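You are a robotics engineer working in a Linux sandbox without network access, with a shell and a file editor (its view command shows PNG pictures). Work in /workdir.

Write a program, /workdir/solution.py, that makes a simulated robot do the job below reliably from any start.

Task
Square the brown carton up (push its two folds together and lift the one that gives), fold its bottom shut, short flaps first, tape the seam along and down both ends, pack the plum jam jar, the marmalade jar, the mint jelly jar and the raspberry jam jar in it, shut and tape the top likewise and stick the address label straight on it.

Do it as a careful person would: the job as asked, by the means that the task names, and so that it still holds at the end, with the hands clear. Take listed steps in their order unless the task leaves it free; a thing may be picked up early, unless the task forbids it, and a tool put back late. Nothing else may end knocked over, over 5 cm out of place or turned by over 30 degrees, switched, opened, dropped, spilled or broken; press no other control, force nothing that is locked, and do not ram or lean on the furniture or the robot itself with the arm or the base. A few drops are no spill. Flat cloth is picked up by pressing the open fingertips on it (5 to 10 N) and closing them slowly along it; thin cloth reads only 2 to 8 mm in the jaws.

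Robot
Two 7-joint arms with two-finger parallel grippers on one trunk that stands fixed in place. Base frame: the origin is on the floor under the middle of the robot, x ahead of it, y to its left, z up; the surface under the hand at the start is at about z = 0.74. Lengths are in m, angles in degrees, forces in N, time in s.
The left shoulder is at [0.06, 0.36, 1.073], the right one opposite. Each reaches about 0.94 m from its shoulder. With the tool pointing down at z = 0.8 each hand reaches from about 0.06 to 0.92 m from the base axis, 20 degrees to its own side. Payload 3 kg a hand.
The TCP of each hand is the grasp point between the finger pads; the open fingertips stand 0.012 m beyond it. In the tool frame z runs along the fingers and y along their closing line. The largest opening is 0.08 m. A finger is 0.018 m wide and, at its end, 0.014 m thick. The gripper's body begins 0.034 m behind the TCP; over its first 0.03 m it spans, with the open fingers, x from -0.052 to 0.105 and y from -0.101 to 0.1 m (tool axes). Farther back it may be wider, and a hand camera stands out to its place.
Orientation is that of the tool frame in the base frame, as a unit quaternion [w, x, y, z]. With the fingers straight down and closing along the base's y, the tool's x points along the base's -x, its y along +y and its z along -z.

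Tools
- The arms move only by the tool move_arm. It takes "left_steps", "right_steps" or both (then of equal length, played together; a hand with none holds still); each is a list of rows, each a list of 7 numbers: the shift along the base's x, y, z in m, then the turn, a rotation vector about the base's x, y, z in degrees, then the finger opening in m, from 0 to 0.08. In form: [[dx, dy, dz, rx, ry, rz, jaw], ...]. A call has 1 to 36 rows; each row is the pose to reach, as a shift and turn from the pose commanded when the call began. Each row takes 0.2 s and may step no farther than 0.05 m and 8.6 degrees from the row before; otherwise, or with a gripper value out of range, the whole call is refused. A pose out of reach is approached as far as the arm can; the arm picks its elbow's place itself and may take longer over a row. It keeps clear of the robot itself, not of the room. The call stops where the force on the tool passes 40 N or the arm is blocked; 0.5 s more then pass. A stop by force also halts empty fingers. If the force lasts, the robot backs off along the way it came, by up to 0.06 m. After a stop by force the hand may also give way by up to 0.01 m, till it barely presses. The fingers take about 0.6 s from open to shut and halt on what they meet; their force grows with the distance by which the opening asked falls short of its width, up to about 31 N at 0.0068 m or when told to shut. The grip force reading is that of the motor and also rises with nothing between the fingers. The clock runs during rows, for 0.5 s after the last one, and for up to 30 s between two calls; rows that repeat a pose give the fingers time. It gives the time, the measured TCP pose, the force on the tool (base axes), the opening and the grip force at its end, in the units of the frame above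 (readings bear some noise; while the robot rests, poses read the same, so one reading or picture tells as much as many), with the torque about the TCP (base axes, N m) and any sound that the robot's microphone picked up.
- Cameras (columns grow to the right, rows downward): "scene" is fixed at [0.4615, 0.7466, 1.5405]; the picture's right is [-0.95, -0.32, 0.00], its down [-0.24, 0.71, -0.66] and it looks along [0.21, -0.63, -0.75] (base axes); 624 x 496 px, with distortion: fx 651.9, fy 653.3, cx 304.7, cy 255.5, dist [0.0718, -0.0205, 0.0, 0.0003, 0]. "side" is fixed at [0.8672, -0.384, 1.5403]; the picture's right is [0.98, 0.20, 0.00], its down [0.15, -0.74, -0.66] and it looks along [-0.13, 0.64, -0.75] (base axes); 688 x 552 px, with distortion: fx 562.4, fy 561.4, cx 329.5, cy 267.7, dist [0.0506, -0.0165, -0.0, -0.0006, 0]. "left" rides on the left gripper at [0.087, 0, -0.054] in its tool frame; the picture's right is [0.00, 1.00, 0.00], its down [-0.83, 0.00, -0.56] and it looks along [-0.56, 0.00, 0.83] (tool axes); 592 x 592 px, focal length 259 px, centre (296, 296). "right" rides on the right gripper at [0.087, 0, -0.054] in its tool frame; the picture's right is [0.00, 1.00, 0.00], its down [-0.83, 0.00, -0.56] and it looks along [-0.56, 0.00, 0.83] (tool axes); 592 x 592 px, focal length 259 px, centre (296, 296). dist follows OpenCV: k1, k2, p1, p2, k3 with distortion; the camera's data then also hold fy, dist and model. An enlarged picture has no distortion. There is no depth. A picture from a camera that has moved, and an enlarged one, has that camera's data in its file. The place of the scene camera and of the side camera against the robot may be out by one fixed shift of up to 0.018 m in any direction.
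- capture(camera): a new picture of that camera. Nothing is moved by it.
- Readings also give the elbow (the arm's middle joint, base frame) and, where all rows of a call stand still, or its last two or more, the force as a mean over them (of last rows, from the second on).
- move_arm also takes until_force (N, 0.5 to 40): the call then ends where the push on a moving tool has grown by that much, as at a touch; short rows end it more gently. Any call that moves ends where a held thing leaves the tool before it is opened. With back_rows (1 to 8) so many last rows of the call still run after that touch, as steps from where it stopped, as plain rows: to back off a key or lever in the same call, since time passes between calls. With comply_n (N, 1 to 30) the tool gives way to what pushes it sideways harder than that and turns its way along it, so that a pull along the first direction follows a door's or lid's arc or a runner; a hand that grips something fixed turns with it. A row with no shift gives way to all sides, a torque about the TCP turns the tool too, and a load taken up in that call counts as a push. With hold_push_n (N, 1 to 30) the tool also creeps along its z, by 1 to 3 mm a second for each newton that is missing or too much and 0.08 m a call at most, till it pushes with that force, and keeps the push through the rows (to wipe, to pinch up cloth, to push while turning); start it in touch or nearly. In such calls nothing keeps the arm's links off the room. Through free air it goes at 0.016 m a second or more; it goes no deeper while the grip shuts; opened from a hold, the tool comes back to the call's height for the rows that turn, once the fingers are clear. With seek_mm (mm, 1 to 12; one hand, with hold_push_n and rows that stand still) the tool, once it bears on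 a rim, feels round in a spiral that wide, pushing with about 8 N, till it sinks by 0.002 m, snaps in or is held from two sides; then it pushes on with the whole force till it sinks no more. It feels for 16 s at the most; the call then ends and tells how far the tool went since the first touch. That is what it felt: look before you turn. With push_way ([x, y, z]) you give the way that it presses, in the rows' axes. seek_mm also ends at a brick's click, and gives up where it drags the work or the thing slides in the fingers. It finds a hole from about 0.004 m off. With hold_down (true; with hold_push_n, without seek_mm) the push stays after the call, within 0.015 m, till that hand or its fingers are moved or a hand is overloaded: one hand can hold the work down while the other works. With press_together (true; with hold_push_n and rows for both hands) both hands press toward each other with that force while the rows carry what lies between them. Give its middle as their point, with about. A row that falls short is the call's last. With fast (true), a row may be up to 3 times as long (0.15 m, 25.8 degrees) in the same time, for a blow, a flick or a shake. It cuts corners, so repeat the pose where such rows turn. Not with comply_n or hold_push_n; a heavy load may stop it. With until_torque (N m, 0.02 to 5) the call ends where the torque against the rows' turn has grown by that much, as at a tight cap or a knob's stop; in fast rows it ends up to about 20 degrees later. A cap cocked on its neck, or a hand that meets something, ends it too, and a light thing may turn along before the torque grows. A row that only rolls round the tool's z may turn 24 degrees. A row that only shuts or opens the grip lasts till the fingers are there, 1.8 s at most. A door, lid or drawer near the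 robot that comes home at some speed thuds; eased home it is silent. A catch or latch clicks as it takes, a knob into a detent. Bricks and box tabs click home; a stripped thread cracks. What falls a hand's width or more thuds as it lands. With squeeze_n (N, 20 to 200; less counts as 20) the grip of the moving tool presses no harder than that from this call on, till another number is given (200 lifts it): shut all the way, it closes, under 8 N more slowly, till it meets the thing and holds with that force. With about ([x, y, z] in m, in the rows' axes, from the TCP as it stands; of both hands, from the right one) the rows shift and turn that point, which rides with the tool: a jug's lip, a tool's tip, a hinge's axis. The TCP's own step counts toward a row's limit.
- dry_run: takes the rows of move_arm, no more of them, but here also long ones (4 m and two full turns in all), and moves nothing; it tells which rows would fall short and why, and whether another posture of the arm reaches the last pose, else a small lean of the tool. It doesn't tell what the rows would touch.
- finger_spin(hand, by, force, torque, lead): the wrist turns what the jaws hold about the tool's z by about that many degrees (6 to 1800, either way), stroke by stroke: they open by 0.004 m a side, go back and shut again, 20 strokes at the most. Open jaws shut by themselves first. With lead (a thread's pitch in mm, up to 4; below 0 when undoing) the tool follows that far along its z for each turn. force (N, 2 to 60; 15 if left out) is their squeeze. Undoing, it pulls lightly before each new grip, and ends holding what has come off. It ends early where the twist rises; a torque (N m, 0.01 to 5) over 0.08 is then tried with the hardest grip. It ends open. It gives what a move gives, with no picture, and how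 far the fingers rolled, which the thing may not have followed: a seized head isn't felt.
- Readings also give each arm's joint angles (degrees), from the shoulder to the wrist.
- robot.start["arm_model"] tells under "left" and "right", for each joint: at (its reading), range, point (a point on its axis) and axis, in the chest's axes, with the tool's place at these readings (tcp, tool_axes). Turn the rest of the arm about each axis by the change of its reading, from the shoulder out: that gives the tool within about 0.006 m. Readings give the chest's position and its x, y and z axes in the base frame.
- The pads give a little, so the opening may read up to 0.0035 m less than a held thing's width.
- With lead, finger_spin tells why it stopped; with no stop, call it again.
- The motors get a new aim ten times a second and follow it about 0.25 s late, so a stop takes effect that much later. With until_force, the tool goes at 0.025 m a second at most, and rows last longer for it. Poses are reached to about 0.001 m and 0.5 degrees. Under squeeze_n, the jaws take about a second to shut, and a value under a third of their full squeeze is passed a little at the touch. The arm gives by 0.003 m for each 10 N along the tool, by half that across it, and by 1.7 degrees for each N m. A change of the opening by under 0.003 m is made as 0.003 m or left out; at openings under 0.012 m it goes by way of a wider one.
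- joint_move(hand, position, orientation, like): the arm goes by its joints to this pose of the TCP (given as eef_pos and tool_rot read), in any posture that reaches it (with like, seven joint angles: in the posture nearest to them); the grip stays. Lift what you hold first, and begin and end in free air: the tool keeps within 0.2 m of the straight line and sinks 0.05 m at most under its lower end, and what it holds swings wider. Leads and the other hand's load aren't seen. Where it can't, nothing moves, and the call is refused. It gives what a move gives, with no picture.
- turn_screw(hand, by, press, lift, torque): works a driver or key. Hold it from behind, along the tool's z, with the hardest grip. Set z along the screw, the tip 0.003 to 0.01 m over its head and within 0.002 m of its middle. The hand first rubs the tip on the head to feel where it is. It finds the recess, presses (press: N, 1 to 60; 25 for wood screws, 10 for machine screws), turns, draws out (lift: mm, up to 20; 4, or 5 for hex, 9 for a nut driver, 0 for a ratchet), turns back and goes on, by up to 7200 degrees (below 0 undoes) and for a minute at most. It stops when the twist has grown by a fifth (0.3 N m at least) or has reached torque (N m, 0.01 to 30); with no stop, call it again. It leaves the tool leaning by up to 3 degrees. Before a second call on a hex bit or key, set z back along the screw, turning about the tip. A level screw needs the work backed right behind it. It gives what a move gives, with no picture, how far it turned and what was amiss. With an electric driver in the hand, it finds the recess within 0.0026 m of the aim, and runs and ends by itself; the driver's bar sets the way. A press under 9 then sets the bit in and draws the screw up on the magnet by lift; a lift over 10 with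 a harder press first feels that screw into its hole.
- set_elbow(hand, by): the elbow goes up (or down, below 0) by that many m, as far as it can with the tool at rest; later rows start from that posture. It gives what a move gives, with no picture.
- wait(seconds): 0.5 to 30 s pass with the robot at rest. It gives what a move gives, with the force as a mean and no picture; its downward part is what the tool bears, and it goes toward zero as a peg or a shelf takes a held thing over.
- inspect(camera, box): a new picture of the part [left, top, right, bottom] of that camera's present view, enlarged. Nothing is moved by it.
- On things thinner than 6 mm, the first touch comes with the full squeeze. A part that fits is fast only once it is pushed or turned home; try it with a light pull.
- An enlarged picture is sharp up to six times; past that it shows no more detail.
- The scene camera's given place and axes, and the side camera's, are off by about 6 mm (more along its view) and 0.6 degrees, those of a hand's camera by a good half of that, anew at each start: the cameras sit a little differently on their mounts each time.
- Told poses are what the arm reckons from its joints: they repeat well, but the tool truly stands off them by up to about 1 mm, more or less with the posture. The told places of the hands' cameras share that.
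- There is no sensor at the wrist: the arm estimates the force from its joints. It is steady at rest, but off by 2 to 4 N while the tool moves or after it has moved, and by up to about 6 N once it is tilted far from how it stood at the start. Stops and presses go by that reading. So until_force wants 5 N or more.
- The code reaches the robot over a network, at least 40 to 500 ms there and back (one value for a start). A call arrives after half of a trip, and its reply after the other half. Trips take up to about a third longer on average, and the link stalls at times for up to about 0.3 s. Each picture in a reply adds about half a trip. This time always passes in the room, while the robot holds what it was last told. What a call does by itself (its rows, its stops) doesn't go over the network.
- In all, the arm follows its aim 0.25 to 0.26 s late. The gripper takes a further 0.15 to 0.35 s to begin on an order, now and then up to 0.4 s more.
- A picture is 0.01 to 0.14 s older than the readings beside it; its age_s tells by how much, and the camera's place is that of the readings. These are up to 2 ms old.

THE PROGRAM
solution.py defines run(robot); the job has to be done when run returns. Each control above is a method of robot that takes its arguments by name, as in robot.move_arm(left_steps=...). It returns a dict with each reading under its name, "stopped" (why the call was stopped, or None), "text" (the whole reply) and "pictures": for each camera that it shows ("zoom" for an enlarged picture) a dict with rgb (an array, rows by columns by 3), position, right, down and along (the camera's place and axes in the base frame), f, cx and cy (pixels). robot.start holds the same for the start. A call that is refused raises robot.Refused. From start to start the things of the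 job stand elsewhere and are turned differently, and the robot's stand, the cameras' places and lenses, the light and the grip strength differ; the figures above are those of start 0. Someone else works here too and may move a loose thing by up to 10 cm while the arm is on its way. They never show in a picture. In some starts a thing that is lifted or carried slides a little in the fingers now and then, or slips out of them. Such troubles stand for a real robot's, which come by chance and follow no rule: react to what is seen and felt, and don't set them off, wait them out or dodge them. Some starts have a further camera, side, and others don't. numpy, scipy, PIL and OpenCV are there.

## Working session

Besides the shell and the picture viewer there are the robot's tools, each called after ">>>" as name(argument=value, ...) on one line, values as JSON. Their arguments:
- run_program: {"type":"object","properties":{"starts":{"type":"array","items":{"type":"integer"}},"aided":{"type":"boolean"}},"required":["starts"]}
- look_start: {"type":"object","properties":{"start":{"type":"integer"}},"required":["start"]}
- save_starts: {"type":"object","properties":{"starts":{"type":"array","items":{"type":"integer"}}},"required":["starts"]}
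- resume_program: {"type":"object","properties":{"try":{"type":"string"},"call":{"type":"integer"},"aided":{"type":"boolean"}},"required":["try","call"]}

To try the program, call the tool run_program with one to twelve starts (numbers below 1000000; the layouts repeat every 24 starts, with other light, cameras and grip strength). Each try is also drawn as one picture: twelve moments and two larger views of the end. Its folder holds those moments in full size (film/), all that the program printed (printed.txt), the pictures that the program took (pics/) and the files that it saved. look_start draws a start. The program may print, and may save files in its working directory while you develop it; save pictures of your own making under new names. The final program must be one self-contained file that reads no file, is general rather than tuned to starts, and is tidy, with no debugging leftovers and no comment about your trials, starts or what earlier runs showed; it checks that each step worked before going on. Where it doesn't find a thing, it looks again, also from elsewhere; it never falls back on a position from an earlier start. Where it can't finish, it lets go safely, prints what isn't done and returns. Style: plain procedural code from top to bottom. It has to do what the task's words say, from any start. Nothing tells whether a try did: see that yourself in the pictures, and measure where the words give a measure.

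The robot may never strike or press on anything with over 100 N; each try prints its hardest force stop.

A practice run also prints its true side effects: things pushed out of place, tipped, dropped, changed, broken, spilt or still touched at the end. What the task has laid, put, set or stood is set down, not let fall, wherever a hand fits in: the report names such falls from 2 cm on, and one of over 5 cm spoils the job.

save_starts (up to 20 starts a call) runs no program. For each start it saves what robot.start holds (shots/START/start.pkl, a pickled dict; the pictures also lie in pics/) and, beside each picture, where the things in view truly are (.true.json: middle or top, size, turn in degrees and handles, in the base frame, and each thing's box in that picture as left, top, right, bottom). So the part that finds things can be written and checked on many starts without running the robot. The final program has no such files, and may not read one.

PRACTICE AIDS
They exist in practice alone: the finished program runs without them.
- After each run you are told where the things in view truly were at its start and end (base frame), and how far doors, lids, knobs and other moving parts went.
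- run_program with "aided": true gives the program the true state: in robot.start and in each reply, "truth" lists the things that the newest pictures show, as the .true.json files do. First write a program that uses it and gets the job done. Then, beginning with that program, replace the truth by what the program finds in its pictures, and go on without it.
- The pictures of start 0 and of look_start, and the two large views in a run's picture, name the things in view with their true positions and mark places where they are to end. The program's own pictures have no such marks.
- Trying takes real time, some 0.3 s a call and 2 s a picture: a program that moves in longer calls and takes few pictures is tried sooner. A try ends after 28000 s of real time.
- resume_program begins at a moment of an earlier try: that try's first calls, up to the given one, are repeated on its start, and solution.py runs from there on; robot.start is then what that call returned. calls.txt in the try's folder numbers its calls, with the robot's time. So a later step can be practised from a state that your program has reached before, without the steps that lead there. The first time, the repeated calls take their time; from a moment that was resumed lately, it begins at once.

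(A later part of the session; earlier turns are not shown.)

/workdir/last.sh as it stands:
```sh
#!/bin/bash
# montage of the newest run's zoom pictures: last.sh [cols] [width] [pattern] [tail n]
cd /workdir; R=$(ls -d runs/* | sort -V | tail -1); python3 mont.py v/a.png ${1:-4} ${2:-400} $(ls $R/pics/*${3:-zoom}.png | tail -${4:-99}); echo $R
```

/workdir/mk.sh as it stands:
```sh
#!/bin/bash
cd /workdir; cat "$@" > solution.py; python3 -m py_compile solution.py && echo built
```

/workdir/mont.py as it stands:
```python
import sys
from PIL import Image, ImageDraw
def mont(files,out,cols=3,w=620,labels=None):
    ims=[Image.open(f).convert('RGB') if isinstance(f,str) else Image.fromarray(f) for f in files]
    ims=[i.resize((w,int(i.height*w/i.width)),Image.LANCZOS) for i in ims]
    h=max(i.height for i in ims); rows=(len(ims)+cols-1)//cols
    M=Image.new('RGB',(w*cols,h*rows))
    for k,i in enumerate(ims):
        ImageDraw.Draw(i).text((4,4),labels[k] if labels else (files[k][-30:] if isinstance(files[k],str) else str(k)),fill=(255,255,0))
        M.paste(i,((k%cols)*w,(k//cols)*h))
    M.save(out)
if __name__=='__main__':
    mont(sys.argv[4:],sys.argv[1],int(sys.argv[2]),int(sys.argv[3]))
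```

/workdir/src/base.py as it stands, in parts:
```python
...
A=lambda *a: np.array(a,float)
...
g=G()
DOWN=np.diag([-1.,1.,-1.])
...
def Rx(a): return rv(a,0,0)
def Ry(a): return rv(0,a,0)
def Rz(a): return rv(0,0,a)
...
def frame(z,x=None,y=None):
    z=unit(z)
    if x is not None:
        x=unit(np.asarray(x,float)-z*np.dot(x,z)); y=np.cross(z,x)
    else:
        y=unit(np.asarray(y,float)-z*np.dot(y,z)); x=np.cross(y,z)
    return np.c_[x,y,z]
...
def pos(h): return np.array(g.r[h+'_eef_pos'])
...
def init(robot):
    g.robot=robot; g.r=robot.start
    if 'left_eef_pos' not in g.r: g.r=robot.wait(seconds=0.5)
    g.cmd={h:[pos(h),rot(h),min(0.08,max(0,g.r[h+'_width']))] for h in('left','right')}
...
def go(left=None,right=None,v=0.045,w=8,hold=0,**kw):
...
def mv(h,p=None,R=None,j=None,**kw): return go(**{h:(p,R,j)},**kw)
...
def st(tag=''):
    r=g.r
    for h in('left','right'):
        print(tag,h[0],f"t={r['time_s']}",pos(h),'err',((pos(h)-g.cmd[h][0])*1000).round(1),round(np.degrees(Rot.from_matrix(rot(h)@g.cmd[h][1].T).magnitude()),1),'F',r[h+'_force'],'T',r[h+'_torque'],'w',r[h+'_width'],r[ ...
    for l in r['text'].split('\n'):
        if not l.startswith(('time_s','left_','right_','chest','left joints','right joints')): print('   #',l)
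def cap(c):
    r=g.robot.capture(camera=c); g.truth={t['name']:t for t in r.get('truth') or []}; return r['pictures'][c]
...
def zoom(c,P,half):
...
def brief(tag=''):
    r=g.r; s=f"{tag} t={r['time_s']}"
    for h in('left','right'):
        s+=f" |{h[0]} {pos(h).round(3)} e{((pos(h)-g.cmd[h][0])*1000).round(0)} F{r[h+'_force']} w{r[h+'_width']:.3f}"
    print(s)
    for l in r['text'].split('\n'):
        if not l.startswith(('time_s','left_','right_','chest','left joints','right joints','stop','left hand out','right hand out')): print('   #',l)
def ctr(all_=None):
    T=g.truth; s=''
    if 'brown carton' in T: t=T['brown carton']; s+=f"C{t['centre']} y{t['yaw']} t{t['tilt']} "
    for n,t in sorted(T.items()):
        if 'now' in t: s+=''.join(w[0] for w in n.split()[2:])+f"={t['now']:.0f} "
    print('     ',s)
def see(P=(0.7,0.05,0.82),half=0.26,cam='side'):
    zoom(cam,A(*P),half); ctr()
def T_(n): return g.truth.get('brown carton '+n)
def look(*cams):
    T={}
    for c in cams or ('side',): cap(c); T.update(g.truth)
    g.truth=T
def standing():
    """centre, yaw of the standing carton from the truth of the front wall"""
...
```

View /workdir/v/a.png

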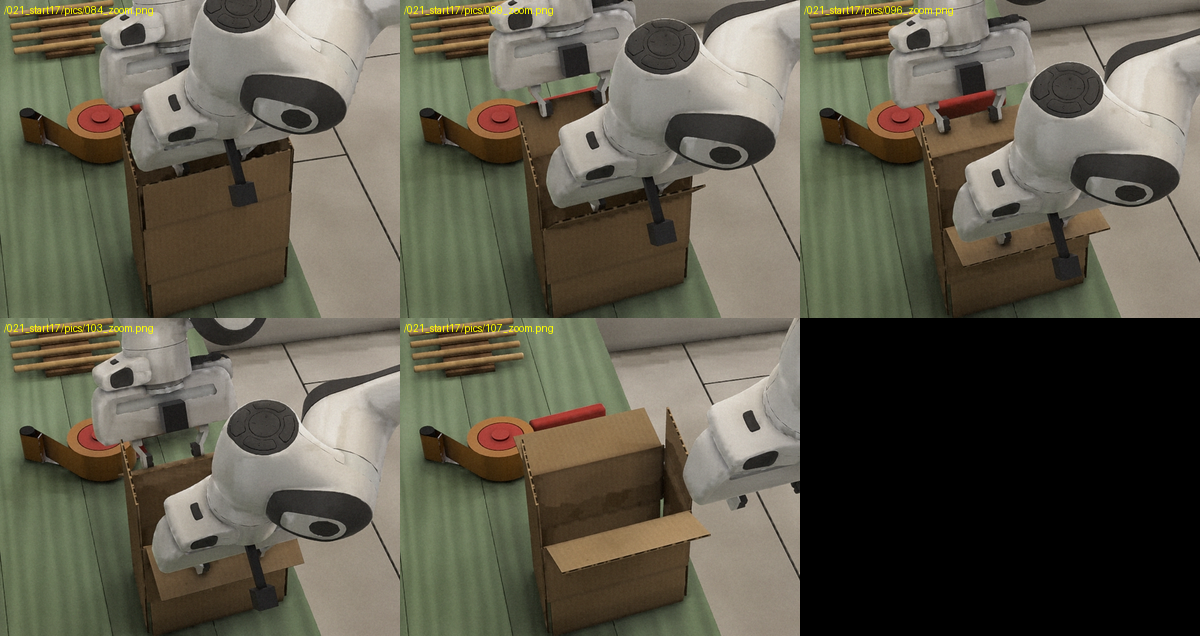

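```bash
cd /workdir && tail -28 runs/021_start17/calls.txt | tr '\n' ';'
cat > src/e1.py <<'E'
def run(robot):
    init(robot)
    go(left=[(pos('left')+A(0,0.02,0.08),),(A(0.5,0.35,1.1),)],right=[(pos('right')+A(0,-0.02,0.08),),(A(0.55,-0.3,1.1),)]); look('side','scene')
    fl={n:A(*T_(n+' bottom flap')['pivot']) for n in('left','right')}; print(fl)
    o=(fl['left']+fl['right'])/2; ax=A(*T_('left bottom flap')['axis']); ax=ax*np.sign(ax[1]); n=np.cross(ax,A(0,0,1))
    R=frame(A(0,0,-1),x=ax)
    def tip(name,s,phi,r=0.072,dz=-0.0025):
        a=np.radians(phi); return fl[name]-s*n*(r*np.sin(a)-0.0015*np.cos(a))+A(0,0,r*np.cos(a)+0.003*np.sin(a)+dz+0.012),R,0.0
    for name,s in(('left',1),('right',-1)):
        go(left=tip(name,s,0,dz=0.04)); go(left=tip(name,s,0),v=0.01,hold=1); brief()
        for a,b in((0,30),(30,60)):
            go(left=[tip(name,s,f) for f in range(a+5,b+1,5)],hold=1); brief(); look(); ctr()
        go(left=[tip(name,s,f,r=0.072-(f-60)*0.0004) for f in range(65,116,5)],hold=1); robot.wait(seconds=8); brief(); see((0.67,0.03,0.92))
        mv('left',pos('left')+A(0,0,0.13)); see((0.67,0.03,0.92))
    mv('left',o+A(0,0.02,0.08),j=0.08,hold=2); mv('left',o+A(0,0.02,0.012),v=0.015,hold=2); brief(); see((0.67,0.03,0.92))
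E
./mk.sh src/base.py src/e1.py
```

```text
52 64.6 s move_arm;53 80.2 s wait;54 82.8 s move_arm;55 89.6 s move_arm;56 91.5 s move_arm;57 92.5 s move_arm;58 92.6 s capture;59 95.6 s move_arm;60 97.4 s move_arm;61 97.5 s capture;62 97.6 s inspect;63 101.0 s move_arm;64 111.6 s wait;65 111.7 s inspect;66 114.1 s move_arm;67 114.2 s capture;68 119.4 s move_arm;69 130.0 s wait;70 130.1 s inspect;71 133.6 s move_arm;72 133.7 s capture;73 140.1 s move_arm;74 150.7 s wait;75 150.8 s inspect;76 154.8 s move_arm;77 154.9 s capture;78 156.9 s move_arm;79 157.0 s inspect;built
```

>>> resume_program(try="runs/021_start17", call=72, aided=true)

```text
start 17: the program ran to its end; ended at 182 s after 29 calls; force stops 1, the hardest at 43 N; side effects: jp carton right bottom is still touched; picture: runs/022_start17/film.png
truly, at the start (base frame, m): brown carton middle [0.74, 0.12, 0.742], turned -90.0 degrees; plum jam jar middle [0.615, 0.32, 0.773], turned -100.0 degrees; brown carton inside top [0.698, 0.12, 0.813], turned -90.0 degrees; marmalade jar middle [0.615, 0.405, 0.773], turned -88.0 degrees; mint jelly jar middle [0.7, 0.32, 0.773], turned -76.0 degrees; raspberry jam jar middle [0.7, 0.405, 0.773], turned -64.0 degrees; address label middle [0.808, 0.37, 0.815], turned -90.0 degrees; brown carton back bottom flap middle [0.656, -0.02, 0.751], turned to 0.0 degrees (shut 90.0, open 0.0); brown carton right bottom flap middle [0.66, -0.05, 0.744], turned to -0.0 degrees (shut 90.0, open 0.0); brown carton back wall middle [0.74, -0.02, 0.751], turned to 178.0 degrees (shut 90.0, open 0.0); brown carton front bottom flap middle [0.656, 0.12, 0.742], turned to 0.0 degrees (shut 90.0, open 0.0); brown carton back top flap middle [0.824, -0.02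, 0.751], turned to 0.0 degrees (shut 90.0, open 0.0); brown carton left bottom flap middle [0.66, 0.15, 0.748], turned to 0.0 degrees (shut 90.0, open 0.0); brown carton left wall middle [0.74, 0.15, 0.748], turned to 2.0 degrees (shut 90.0, open 0.0); brown carton front top flap middle [0.824, 0.12, 0.742], turned to 0.0 degrees (shut 90.0, open 0.0); brown carton left top flap middle [0.82, 0.15, 0.748], turned to 0.0 degrees (shut 90.0, open 0.0)
truly, at the end (base frame, m): brown carton middle [0.736, 0.126, 0.872], turned -174.0 degrees; plum jam jar middle [0.615, 0.323, 0.773], turned -99.0 degrees; brown carton inside top [0.737, 0.054, 0.914], turned -174.0 degrees; marmalade jar middle [0.615, 0.405, 0.773], turned -88.0 degrees; mint jelly jar middle [0.7, 0.32, 0.773], turned -76.0 degrees; raspberry jam jar middle [0.7, 0.405, 0.773], turned -64.0 degrees; address label middle [0.808, 0.37, 0.815], turned -90.0 degrees; brown carton right bottom flap middle [0.658, 0.044, 0.926], turned to 54.1 degrees (shut 90.0, open 0.0); brown carton right wall middle [0.639, 0.043, 0.857], turned to 86.0 degrees (shut 90.0, open 0.0); brown carton front bottom flap middle [0.722, 0.154, 0.941], turned to -52.6 degrees (shut 90.0, open 0.0); brown carton back wall middle [0.742, -0.018, 0.872], turned to 94.0 degrees (shut 90.0, open 0.0); brown carton back bottom flap middle [0.735, -0.046, 0.942], turned to -52.1 degrees (shut 90.0, open 0.0); brown carton left bottom flap middle [0.798, 0.063, 0.94], turned to 65.9 degrees (shut 90.0, open 0.0); brown carton right top flap middle [0.651, 0.044, 0.778], turned to -0.0 degrees (shut 90.0, open 0.0); brown carton front top flap middle [0.748, 0.127, 0.789], turned to -0.3 degrees (shut 90.0, open 0.0); brown carton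 left wall middle [0.839, 0.065, 0.887], turned to 86.0 degrees (shut 90.0, open 0.0)
truly, parts that move: brown carton back bottom flap turns from 90 (shut) to 0 (open) degrees: 0 at the start, -90 to 0 on the way, -52.1 at the end; brown carton right bottom flap turns from 90 (shut) to 0 (open) degrees: -0 at the start, -0.7 to 54.1 on the way, 54.1 at the end; brown carton back wall turns from 90 (shut) to 0 (open) degrees: 178 at the start, 46.2 to 178 on the way, 94 at the end; brown carton front bottom flap turns from 90 (shut) to 0 (open) degrees: 0 at the start, -90.6 to 0.8 on the way, -52.6 at the end; brown carton back top flap turns from 90 (shut) to 0 (open) degrees: 0 at the start, 0 to 2.2 on the way, 0.9 at the end; brown carton left bottom flap turns from 90 (shut) to 0 (open) degrees: 0 at the start, 0 to 112.1 on the way, 65.9 at the end; brown carton left wall turns from 90 (shut) to 0 (open) degrees: 2 at the start, 2 to 133.8 on the way, 86 at the end; brown carton front top flap turns from 90 (shut) to 0 (open) degrees: 0 at the start, -0.8 to 1.2 on the way, -0.3 at the end
{'left': array([0.771, 0.055, 0.903]), 'right': array([0.569, 0.029, 0.903])}
 t=141.5 |l [0.772 0.055 0.986] e[-0.  0.  2.] F[0.3, 0.2, 5.4] w0.000 |r [ 0.55  -0.3    1.099] e[-1.  0. -1.] F[-2.1, 0.8, 2.0] w0.060
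 t=143.5 |l [0.737 0.056 0.98 ] e[1. 0. 4.] F[0.1, -1.1, 7.9] w0.000 |r [ 0.55  -0.3    1.099] e[-1.  0. -1.] F[-0.6, 1.6, 0.8] w0.060
      C[0.666, 0.113, 0.859] y-172.0 t90 bbf=-53 bw=99 fbf=-53 ftf=1 lbf=25 ltf=0 lw=81 rbf=-0 rw=81 
 t=145.6 |l [0.709 0.056 0.953] e[-0.  0.  2.] F[-1.0, -0.7, 4.3] w0.000 |r [ 0.55  -0.3    1.099] e[-1.  0. -1.] F[-0.2, 1.7, 0.3] w0.060
      C[0.669, 0.113, 0.861] y-172.0 t90 bbf=-53 bw=99 fbf=-53 ftf=0 lbf=61 ltf=0 lw=81 rbf=-0 rw=81 
 t=148.8 |l [0.725 0.056 0.895] e[0. 1. 1.] F[-0.4, -0.1, 3.1] w0.000 |r [ 0.55  -0.3    1.099] e[-0.  0. -1.] F[-0.2, 0.9, -0.3] w0.060
      C[0.691, 0.123, 0.859] y-177.0 t90 bbf=-52 bw=93 fbf=-53 ftf=1 lbf=112 ltf=-0 lw=87 rbf=-0 rw=87 
      C[0.694, 0.123, 0.859] y-177.0 t90 bbf=-52 bw=93 fbf=-53 ftf=1 lbf=66 ltf=-0 lw=87 rbf=-0 rw=87 
 t=162.3 |l [0.568 0.029 0.984] e[ 0.  0. -0.] F[-0.4, 0.0, -0.8] w0.000 |r [ 0.55  -0.3    1.099] e[ 0.  0. -1.] F[-1.3, 1.2, -0.5] w0.060
 t=164.2 |l [0.604 0.029 0.976] e[-0.  0. -0.] F[-0.3, 0.6, 0.3] w0.000 |r [ 0.55  -0.3    1.099] e[-0.  0. -1.] F[-0.9, 1.0, -0.6] w0.060
      C[0.718, 0.125, 0.859] y-176.0 t90 bbf=-52 btf=1 bw=93 fbf=-53 lbf=66 lw=87 rbf=2 rtf=-0 rw=87 
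 t=166.4 |l [0.632 0.028 0.956] e[ 1. -1.  5.] F[-2.0, 1.0, 10.6] w0.000 |r [ 0.55  -0.3    1.099] e[-0.  0. -1.] F[-0.2, 2.9, -1.6] w0.060
      C[0.747, 0.124, 0.859] y-175.0 t90 bbf=-52 btf=2 bw=94 fbf=-53 ftf=0 lbf=66 rbf=6 rtf=-0 rw=86 
  STOP stopped in row 8 (left hand): the force on the tool passed its limit at 43 N (the readings are from after the 
 t=168.7 |l [0.629 0.024 0.932] e[0. 0. 0.] F[0.2, -0.2, 4.5] w0.000 |r [ 0.55 -0.3   1.1 ] e[-0.  0. -0.] F[-0.8, -0.9, 1.2] w0.060
      C[0.753, 0.127, 0.86] y-174.0 t90 bbf=-52 btf=1 bw=94 fbf=-53 ftf=-0 lbf=66 rbf=27 rtf=-0 rw=86 
      C[0.754, 0.127, 0.859] y-174.0 t90 bbf=-52 btf=1 bw=94 fbf=-53 lbf=66 lw=86 rbf=22 rtf=-0 rw=86 
 t=182.3 |l [0.671 0.062 0.917] e[1. 0. 2.] F[0.4, 2.1, 7.4] w0.080 |r [ 0.55  -0.3    1.099] e[ 0.  1. -1.] F[-0.5, 1.6, 0.5] w0.060
      C[0.736, 0.126, 0.872] y-174.0 t89 bbf=-52 bw=94 fbf=-53 ftf=-0 lbf=66 lw=86 rbf=54 rtf=-0 rw=86
```

```bash
cd /workdir && ./last.sh 3 400
```

```text
runs/022_start17
```

View /workdir/v/a.png

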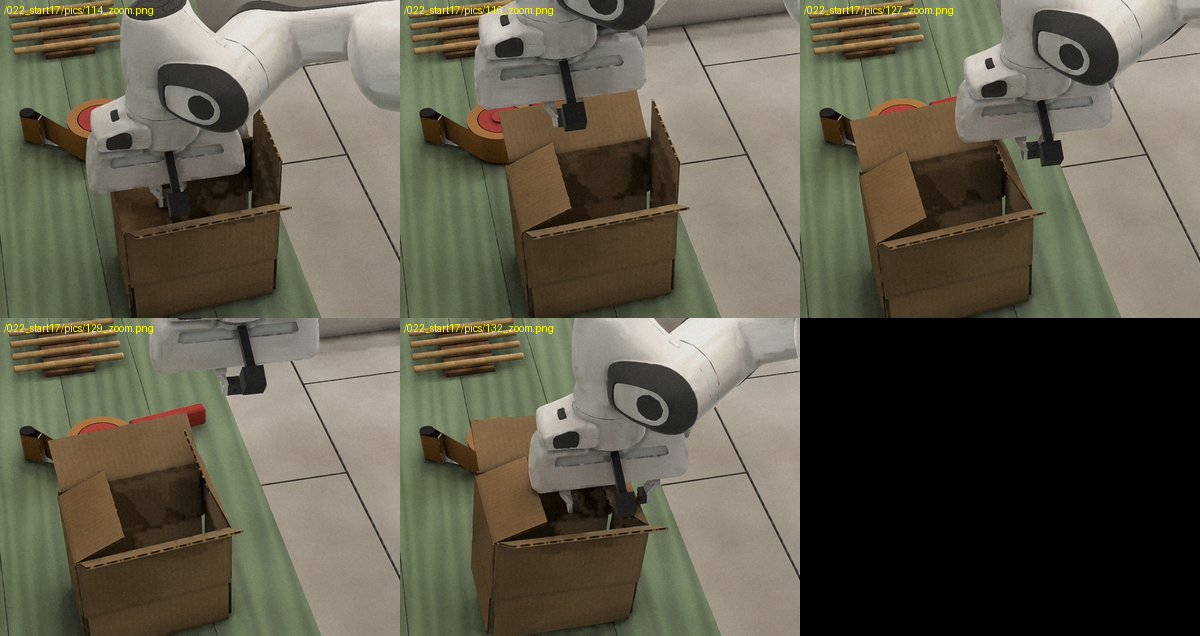

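```bash
cd /workdir
cat >> src/base.py <<'E'
def boxframe(end='bottom'):
    """origin at the middle of the long hinges' plane, x along the seam (away from robot)"""
    look('side','scene'); c,yaw=standing()
    return A(c[0],c[1],c[2]+0.048),Rz(yaw)
def short_flap(o,Q,s,top=112):
    R=Q@Rz(-90)@DOWN
    def tip(phi,dz=-0.0025):
        a=np.radians(phi)
        if phi<=90: u,z=0.072*np.sin(a)-0.0015*np.cos(a),0.072*np.cos(a)+0.003*np.sin(a)
        else: u,z=0.058*np.sin(a)+0.014,0.058*np.cos(a)+0.003
        return o+Q@A(s*(0.1-u),0,z-0.004+dz+0.012),R,0.0
    go(left=tip(0,0.04)); go(left=tip(0),v=0.01,hold=1)
    go(left=[tip(f) for f in np.linspace(0,top,23)[1:]],hold=1); g.robot.wait(seconds=6); brief()
    go(left=[tip(f) for f in np.linspace(top,60,8)[1:]]+[tip(60,0.08)])
def long_pose(o,Q,s,phi,tilt=38,r=0.05,gap=0.0):
    R=Q@Rx(-s*tilt)@Rz(-s*90)@DOWN; a=np.radians(phi)
    w=A(0,-s*np.sin(a),np.cos(a)); n=A(0,s*np.cos(a),np.sin(a))
    c=A(0,s*0.07,0)+(0.003+gap)*n
    if phi>-tilt: tip=o+Q@(c+r*w)
    else: tip=o+Q@(c+0.072*w)+R[:,2]*(0.072-r)
    return tip-R@A(-0.009,0,0.012),R,0.06
E
cat > src/e1.py <<'E'
def run(robot):
    init(robot)
    go(left=[(pos('left')+A(0,0.02,0.08),),(A(0.5,0.35,1.1),)],right=[(pos('right')+A(0,-0.02,0.08),),(A(0.55,-0.3,1.1),)])
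    for s in(1,-1):
        o,Q=boxframe(); ctr(); short_flap(o,Q,s)
    o,Q=boxframe(); ctr()
    R=Q@Rx(-10)@Rz(-90)@DOWN
    mv('left',o+Q@A(0,0.03,0.08),R,j=0.08,hold=2); mv('left',o+Q@A(0,0.03,0.007),v=0.015,hold=2); brief(); look(); ctr()
    p=long_pose(o,Q,-1,-55,gap=0.012); go(right=[(p[0]+A(0,-0.03,0.06),p[1],p[2]),p])
    for a,b in((-55,0),(0,30),(30,60)):
        go(right=[long_pose(o,Q,-1,f) for f in range(a+5,b+1,5)],hold=1); brief(); see((0.67,0.03,0.92))
    mv('left',pos('left')+A(0,0.03,0.1)); go(right=[long_pose(o,Q,-1,f) for f in range(65,91,5)]+[long_pose(o,Q,-1,90,gap=-0.005)],hold=1); brief(); see((0.67,0.03,0.92))
    p=long_pose(o,Q,1,-55,gap=0.012); go(left=[(p[0]+A(0,0.03,0.09),p[1],p[2]),p])
    go(left=[long_pose(o,Q,1,f) for f in range(-50,91,5)]+[long_pose(o,Q,1,90,gap=-0.003)],hold=1); robot.wait(seconds=8); brief(); see((0.67,0.03,0.92))
    go(left=[long_pose(o,Q,1,f) for f in range(85,39,-5)]+[(o+A(-0.05,0.25,0.2),)],right=[long_pose(o,Q,-1,f) for f in range(85,39,-5)]+[(o+A(-0.05,-0.25,0.2),)]); see((0.67,0.03,0.92))
E
./mk.sh src/base.py src/e1.py
```

```text
built
```

>>> resume_program(try="runs/021_start17", call=72, aided=true)

```text
start 17: the program ran to its end; ended at 215 s after 37 calls; force stops 1, the hardest at 53 N; side effects: none; picture: runs/023_start17/film.png
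truly, at the start (base frame, m): brown carton middle [0.74, 0.12, 0.742], turned -90.0 degrees; plum jam jar middle [0.615, 0.32, 0.773], turned -100.0 degrees; brown carton inside top [0.698, 0.12, 0.813], turned -90.0 degrees; marmalade jar middle [0.615, 0.405, 0.773], turned -88.0 degrees; mint jelly jar middle [0.7, 0.32, 0.773], turned -76.0 degrees; raspberry jam jar middle [0.7, 0.405, 0.773], turned -64.0 degrees; address label middle [0.808, 0.37, 0.815], turned -90.0 degrees; brown carton back bottom flap middle [0.656, -0.02, 0.751], turned to 0.0 degrees (shut 90.0, open 0.0); brown carton right bottom flap middle [0.66, -0.05, 0.744], turned to -0.0 degrees (shut 90.0, open 0.0); brown carton back wall middle [0.74, -0.02, 0.751], turned to 178.0 degrees (shut 90.0, open 0.0); brown carton front bottom flap middle [0.656, 0.12, 0.742], turned to 0.0 degrees (shut 90.0, open 0.0); brown carton back top flap middle [0.824, -0.02, 0.751], turned to 0.0 degrees (shut 90.0, open 0.0); brown carton left bottom flap middle [0.66, 0.15, 0.748], turned to 0.0 degrees (shut 90.0, open 0.0); brown carton left wall middle [0.74, 0.15, 0.748], turned to 2.0 degrees (shut 90.0, open 0.0); brown carton front top flap middle [0.824, 0.12, 0.742], turned to 0.0 degrees (shut 90.0, open 0.0); brown carton left top flap middle [0.82, 0.15, 0.748], turned to 0.0 degrees (shut 90.0, open 0.0)
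truly, at the end (base frame, m): brown carton middle [0.667, 0.116, 0.859], turned -175.0 degrees; plum jam jar middle [0.615, 0.323, 0.773], turned -99.0 degrees; brown carton inside top [0.673, 0.045, 0.901], turned -175.0 degrees; marmalade jar middle [0.615, 0.405, 0.773], turned -88.0 degrees; mint jelly jar middle [0.7, 0.32, 0.773], turned -76.0 degrees; raspberry jam jar middle [0.7, 0.405, 0.773], turned -64.0 degrees; address label middle [0.808, 0.37, 0.815], turned -90.0 degrees; brown carton front bottom flap middle [0.67, 0.088, 0.929], turned to 52.5 degrees (shut 90.0, open 0.0); brown carton back bottom flap middle [0.671, 0.0, 0.93], turned to 49.2 degrees (shut 90.0, open 0.0); brown carton back wall middle [0.673, -0.027, 0.859], turned to 92.6 degrees (shut 90.0, open 0.0); brown carton right bottom flap middle [0.604, 0.038, 0.904], turned to 88.5 degrees (shut 90.0, open 0.0); brown carton left bottom flap middle [0.736, 0.051, 0.904], turned to 88.6 degrees (shut 90.0, open 0.0); brown carton right wall middle [0.569, 0.036, 0.859], turned to 87.4 degrees (shut 90.0, open 0.0); brown carton left wall middle [0.772, 0.053, 0.859], turned to 87.4 degrees (shut 90.0, open 0.0); brown carton front top flap middle [0.667, 0.116, 0.775], turned to 0.2 degrees (shut 90.0, open 0.0); red tape gun middle [0.744, -0.286, 0.769], turned 10.0 degrees
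truly, parts that move: brown carton back bottom flap turns from 90 (shut) to 0 (open) degrees: 0 at the start, -52.7 to 90.3 on the way, 49.2 at the end; brown carton right bottom flap turns from 90 (shut) to 0 (open) degrees: -0 at the start, -0.3 to 111.5 on the way, 88.5 at the end; brown carton back wall turns from 90 (shut) to 0 (open) degrees: 178 at the start, 92.6 to 178 on the way, 92.6 at the end; brown carton front bottom flap turns from 90 (shut) to 0 (open) degrees: 0 at the start, -53.2 to 90.3 on the way, 52.5 at the end; brown carton back top flap turns from 90 (shut) to 0 (open) degrees: 0 at the start, -2.7 to 3.5 on the way, 3.5 at the end; brown carton left bottom flap turns from 90 (shut) to 0 (open) degrees: 0 at the start, 0 to 115.6 on the way, 88.6 at the end; brown carton left wall turns from 90 (shut) to 0 (open) degrees: 2 at the start, 2 to 87.4 on the way, 87.4 at the end; brown carton front top flap turns from 90 (shut) to 0 (open) degrees: 0 at the start, -1.1 to 3.4 on the way, 0.2 at the end
      C[0.67, 0.114, 0.859] y-172.0 t90 bbf=-53 btf=-0 bw=98 fbf=-53 ftf=1 lbf=-0 rbf=-0 rw=82 
 t=147.1 |l [0.712 0.048 0.896] e[-0.  0.  2.] F[-0.3, 0.5, 2.7] w0.000 |r [ 0.55  -0.3    1.099] e[-0.  0. -1.] F[-1.7, -1.3, 0.1] w0.060
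      C[0.666, 0.111, 0.859] y-175.0 t90 bbf=-53 bw=93 fbf=-53 ftf=0 lbf=68 ltf=-0 lw=87 rbf=-0 rw=87 
 t=165.5 |l [0.64  0.037 0.894] e[0. 0. 0.] F[1.8, 0.6, 2.9] w0.000 |r [ 0.55  -0.3    1.099] e[-0.  1. -1.] F[0.9, 1.0, 0.0] w0.060
      C[0.667, 0.114, 0.859] y-175.0 t90 bbf=-52 btf=0 bw=93 fbf=-53 lbf=68 lw=87 rbf=66 rtf=-0 rw=87 
 t=178.2 |l [0.671 0.073 0.915] e[0. 0. 1.] F[-0.9, 0.0, 4.6] w0.080 |r [ 0.55  -0.3    1.099] e[-0.  0. -1.] F[0.2, 1.9, 0.0] w0.060
      C[0.667, 0.114, 0.859] y-175.0 t90 bbf=-52 bw=93 fbf=-53 ftf=1 lbf=94 ltf=-0 lw=87 rbf=94 rw=87 
 t=183.5 |l [0.671 0.074 0.915] e[0. 2. 1.] F[-1.0, 3.4, 4.2] w0.080 |r [ 0.681 -0.044  0.961] e[-0. -0.  0.] F[-0.6, -0.9, -0.5] w0.060
      C[0.667, 0.114, 0.859] y-175.0 t88 bbf=-3 bw=93 fbf=-53 ftf=-1 lbf=96 ltf=-0 lw=87 rbf=95 rw=87 
 t=185.7 |l [0.671 0.074 0.914] e[0. 1. 0.] F[-0.5, 3.4, 3.3] w0.080 |r [ 0.679 -0.019  0.956] e[ 0. -0.  0.] F[-0.2, -3.4, 0.6] w0.060
      C[0.666, 0.115, 0.859] y-175.0 t90 bbf=29 bw=93 fbf=-53 ftf=1 lbf=96 ltf=-0 lw=87 rbf=95 rw=87 
 t=189.3 |l [0.671 0.074 0.914] e[0. 2. 0.] F[-0.8, 3.9, 4.1] w0.080 |r [ 0.678 -0.     0.942] e[ 1. -1.  3.] F[0.7, -2.4, 5.7] w0.060
      C[0.666, 0.117, 0.859] y-175.0 t90 bbf=56 btf=-0 bw=93 fbf=-53 ftf=3 lbf=95 lw=87 rbf=94 rw=87 
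 t=192.8 |l [0.671 0.104 1.015] e[-0.  0.  0.] F[0.9, 0.2, -0.6] w0.080 |r [0.677 0.01  0.923] e[ 0.  1. 14.] F[-5.7, -2.0, 28.2] w0.060
      C[0.666, 0.12, 0.859] y-175.0 t90 bbf=90 btf=-3 bw=93 fbf=-52 lbf=90 ltf=-0 lw=87 rbf=90 rw=87 
  STOP stopped in row 7 (right hand): the force on the tool passed its limit at 53 N (the readings are from after the
 t=201.8 |l [0.67  0.079 0.923] e[-0.  2. 12.] F[-5.7, 4.6, 25.2] w0.060 |r [0.678 0.008 0.926] e[ 2. -0. 17.] F[-0.8, -2.0, 5.0] w0.060
      C[0.668, 0.115, 0.859] y-175.0 t90 bbf=87 btf=4 bw=93 fbf=90 ftf=-1 lbf=90 lw=87 rbf=90 rw=87 
      C[0.667, 0.116, 0.859] y-175.0 t90 bbf=49 bw=93 fbf=52 ftf=0 lbf=89 lw=87 rbf=88 rw=87
```

```bash
cd /workdir && ./last.sh 3 400
```

```text
runs/023_start17
```

View /workdir/v/a.png

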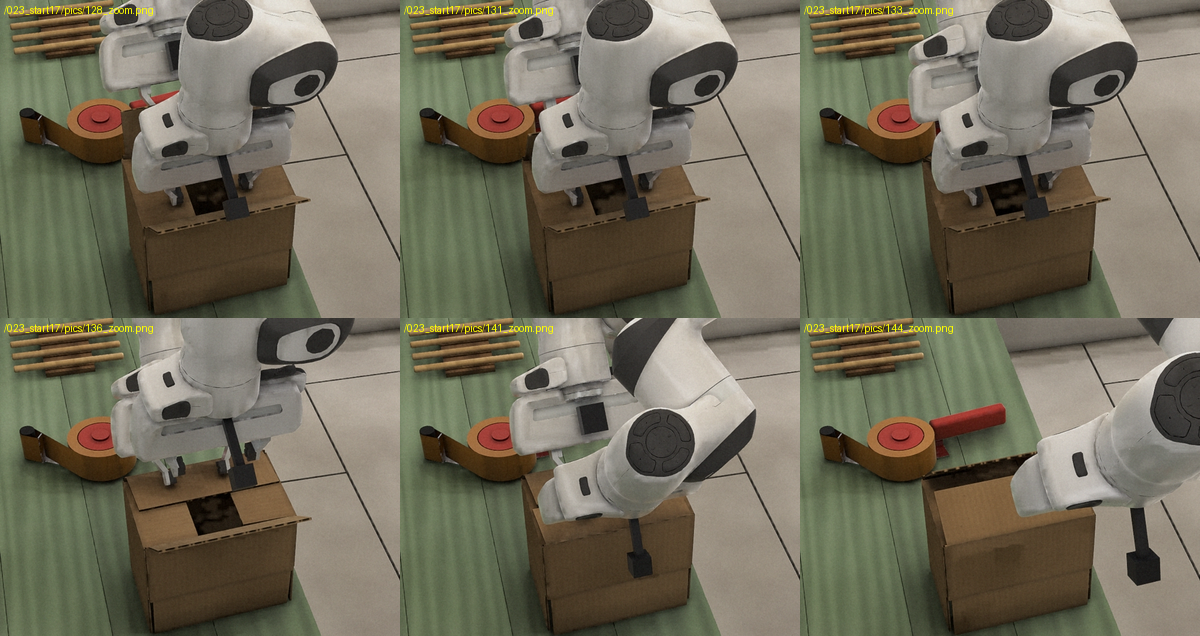

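```bash
cd /workdir && tail -1 runs/023_start17/calls.txt
cat >> src/base.py <<'E'
ROLLER=A(-0.1865,-0.034,0)
def low(R,n=(0,0,1)):
    """offset from the TCP to the fingertip edge that leads against a surface with outward normal n"""
    return R@A(-0.009*np.sign(np.round(np.dot(R[:,0],n),3)),0,0.012)
def gun_pose(o,Q,x,z,gam):
    R=Q@Ry(gam)@frame(A(0,1,0),x=A(0,0,1))
    return o+Q@A(x,0,z)-R@ROLLER,R,0.0
def pick_gun(c,yaw):
    Gq=Rz(yaw); p=A(c[0],c[1],0.769)+Gq@A(-0.045,-0.0165,0)
    go(right=[(p+A(0,0,0.15),Gq@DOWN,0.06),(p,)]); mv('right',j=0,hold=3); mv('right',p+A(0,0,0.25)); return p,Gq@DOWN
def tape_truth():
    for n,t in g.truth.items():
        if 'tape' in n and 'gun' not in n: print('  T',n,{k:v for k,v in t.items() if k not in('name','box')})
E
cat > src/e1.py <<'E'
def run(robot):
    init(robot)
    o,Q=boxframe()
    R=Q@Ry(-35)@DOWN
    def hold(z,j): return o+Q@A(-0.06,0,z)-low(R),R,j
    go(left=hold(0.09,0.05)); go(left=[hold(0.045,0.05),hold(0.02,0.035),hold(-0.003,0.03)],v=0.012,hold=2); brief(); look(); ctr()
    pick_gun((0.744,-0.286),10)
    go(right=gun_pose(o,Q,0.15,0.06,15)); st()
    def S(tag):
        brief(tag); zoom('side',o+A(0.04,0,0),0.17); ctr(); tape_truth()
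    go(right=gun_pose(o,Q,0.14,-0.06,15)); S('near'); cap('right')
    go(right=gun_pose(o,Q,0.111,-0.06,15),v=0.008,hold=2); S('touch'); cap('right')
    go(right=gun_pose(o,Q,0.111,-0.03,15),v=0.008,hold=1); S('up1')
    arc=[gun_pose(o,Q,0.1+0.011*np.cos(a),0.0+0.011*np.sin(a),15) for a in np.radians([0,30,60,90])]
    go(right=arc,v=0.008,hold=1); S('corner')
    go(right=gun_pose(o,Q,0.05,0.011,15),v=0.008,hold=1); S('top1')
    go(right=gun_pose(o,Q,-0.01,0.011,15),v=0.008,hold=1); S('top2'); cap('right')
E
./mk.sh src/base.py src/e1.py
```

```text
109 214.8 s inspect
built
```

>>> resume_program(try="runs/023_start17", call=109, aided=true)

```text
start 17: the program crashed; ended at 233 s after 15 calls; force stops 1, the hardest at 53 N; side effects: jp carton back bottom is still touched; jp carton front bottom is still touched; jp gun is still touched; picture: runs/024_start17/film.png
truly, at the start (base frame, m): brown carton middle [0.74, 0.12, 0.742], turned -90.0 degrees; plum jam jar middle [0.615, 0.32, 0.773], turned -100.0 degrees; brown carton inside top [0.698, 0.12, 0.813], turned -90.0 degrees; marmalade jar middle [0.615, 0.405, 0.773], turned -88.0 degrees; mint jelly jar middle [0.7, 0.32, 0.773], turned -76.0 degrees; raspberry jam jar middle [0.7, 0.405, 0.773], turned -64.0 degrees; address label middle [0.808, 0.37, 0.815], turned -90.0 degrees; brown carton back bottom flap middle [0.656, -0.02, 0.751], turned to 0.0 degrees (shut 90.0, open 0.0); brown carton right bottom flap middle [0.66, -0.05, 0.744], turned to -0.0 degrees (shut 90.0, open 0.0); brown carton back wall middle [0.74, -0.02, 0.751], turned to 178.0 degrees (shut 90.0, open 0.0); brown carton front bottom flap middle [0.656, 0.12, 0.742], turned to 0.0 degrees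 (shut 90.0, open 0.0); brown carton back top flap middle [0.824, -0.02, 0.751], turned to 0.0 degrees (shut 90.0, open 0.0); brown carton left bottom flap middle [0.66, 0.15, 0.748], turned to 0.0 degrees (shut 90.0, open 0.0); brown carton left wall middle [0.74, 0.15, 0.748], turned to 2.0 degrees (shut 90.0, open 0.0); brown carton front top flap middle [0.824, 0.12, 0.742], turned to 0.0 degrees (shut 90.0, open 0.0); brown carton left top flap middle [0.82, 0.15, 0.748], turned to 0.0 degrees (shut 90.0, open 0.0)
truly, at the end (base frame, m): brown carton middle [0.667, 0.118, 0.859], turned -175.0 degrees; plum jam jar middle [0.615, 0.323, 0.773], turned -99.0 degrees; brown carton inside top [0.673, 0.046, 0.901], turned -175.0 degrees; marmalade jar middle [0.615, 0.405, 0.773], turned -88.0 degrees; mint jelly jar middle [0.7, 0.32, 0.773], turned -76.0 degrees; raspberry jam jar middle [0.7, 0.405, 0.773], turned -64.0 degrees; address label middle [0.808, 0.37, 0.815], turned -90.0 degrees; brown carton right bottom flap middle [0.604, 0.039, 0.903], turned to 90.0 degrees (shut 90.0, open 0.0); brown carton back bottom flap middle [0.669, 0.01, 0.907], turned to 90.3 degrees (shut 90.0, open 0.0); brown carton front bottom flap middle [0.67, 0.082, 0.907], turned to 90.3 degrees (shut 90.0, open 0.0); red tape gun middle [0.803, -0.194, 1.036], turned -12.0 degrees; brown carton right wall middle [0.568, 0.038, 0.859], turned to 87.3 degrees (shut 90.0, open 0.0); brown carton back wall middle [0.672, -0.026, 0.859], turned to 92.7 degrees (shut 90.0, open 0.0); brown carton left bottom flap middle [0.736, 0.053, 0.903], turned to 90.0 degrees (shut 90.0, open 0.0); brown carton right top flap middle [0.568, 0.038, 0.779], turned to -0.0 degrees (shut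 90.0, open 0.0); brown carton left wall middle [0.771, 0.054, 0.859], turned to 87.3 degrees (shut 90.0, open 0.0)
truly, parts that move: brown carton back bottom flap turns from 90 (shut) to 0 (open) degrees: 0 at the start, -52.7 to 90.3 on the way, 90.3 at the end; brown carton right bottom flap turns from 90 (shut) to 0 (open) degrees: -0 at the start, -0.3 to 111.5 on the way, 90 at the end; brown carton back wall turns from 90 (shut) to 0 (open) degrees: 178 at the start, 92.6 to 178 on the way, 92.7 at the end; brown carton front bottom flap turns from 90 (shut) to 0 (open) degrees: 0 at the start, -53.2 to 90.3 on the way, 90.3 at the end; brown carton back top flap turns from 90 (shut) to 0 (open) degrees: 0 at the start, -2.7 to 3.5 on the way, 1.4 at the end; brown carton left bottom flap turns from 90 (shut) to 0 (open) degrees: 0 at the start, 0 to 115.6 on the way, 90 at the end; brown carton left wall turns from 90 (shut) to 0 (open) degrees: 2 at the start, 2 to 87.4 on the way, 87.3 at the end; brown carton front top flap turns from 90 (shut) to 0 (open) degrees: 0 at the start, -1.1 to 3.4 on the way, 0.2 at the end
 t=220.9 |l [0.614 0.039 0.924] e[-0. -0.  5.] F[0.2, -0.4, 12.1] w0.029 |r [ 0.624 -0.206  1.12 ] e[-0.  0.  0.] F[0.1, 0.5, -1.3] w0.060
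      C[0.667, 0.118, 0.859] y-175.0 t90 bbf=90 btf=1 bw=93 fbf=90 lbf=90 lw=87 rbf=90 rtf=-0 rw=87 
  REACH ['right hand out of reach, approached as far as the arm can: row 5 (row 5: the arm is stretched; short by 0.004 m and 1.0 degrees)']
 l t=230.4 [0.614  0.0392 0.9234] err [ 0.1 -0.4  4.4] 0.5 F [-1.6, -0.5, 12.7] T [-0.02, 0.0, 0.26] w 0.0293 0.1 q [-95.6, -33.3, 127.5, 126.3, 3.7, 6.3, 44.5]
 r t=230.4 [ 0.7572 -0.2028  1.0536] err [0. 0. 0.] 0.0 F [-1.5, -1.6, -3.3] T [0.12, 0.24, -0.09] w 0.022 41.5 q [-2.1, 62.0, 28.6, 27.0, -0.8, 110.8, 30.4]
   # right hand out of reach, approached as far as the arm can: row 5 (row 5: the arm is stretched; short by 0.004 m and 1.0 degrees)
   # stops so far: 1, the hardest at 53 N
  REACH ['right hand out of reach, approached as far as the arm can: row 1 (row 1: the arm is stretched; short by 0.025 m and 8.0 degrees)']
near t=232.0 |l [0.614 0.039 0.923] e[-0. -0.  4.] F[-0.9, -0.2, 12.1] w0.029 |r [ 0.758 -0.202  1.053] e[0. 0. 0.] F[-0.5, -0.2, -3.6] w0.022
      C[0.667, 0.118, 0.859] y-175.0 t90 bbf=90 bw=93 fbf=90 lbf=90 lw=87 rbf=90 rtf=-0 rw=87 
  REACH ['right hand out of reach, approached as far as the arm can: row 1 (row 1: the arm is stretched; short by 0.008 m and 3.0 degrees)']
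Traceback (most recent call last):
  File "solution.py", line 185, in run
    go(right=gun_pose(o,Q,0.111,-0.06,15),v=0.008,hold=2); S('touch'); cap('right')
    ~~^^^^^^^^^^^^^^^^^^^^^^^^^^^^^^^^^^^^^^^^^^^^^^^^^^^
  File "solution.py", line 71, in go
    return play(paths,**kw)
  File "solution.py", line 47, in play
    r=take(g.robot.move_arm(**args,**kw))
           ~~~~~~~~~~~~~~~~^^^^^^^^^^^^^
Refused: row 1 steps farther than a row can; nothing moved
```

```bash
cd /workdir && R=$(./last.sh 3 500); python3 mont.py v/b.png 3 500 $(ls $R/pics/*right.png | tail -3)
```

```text
(no output)
```

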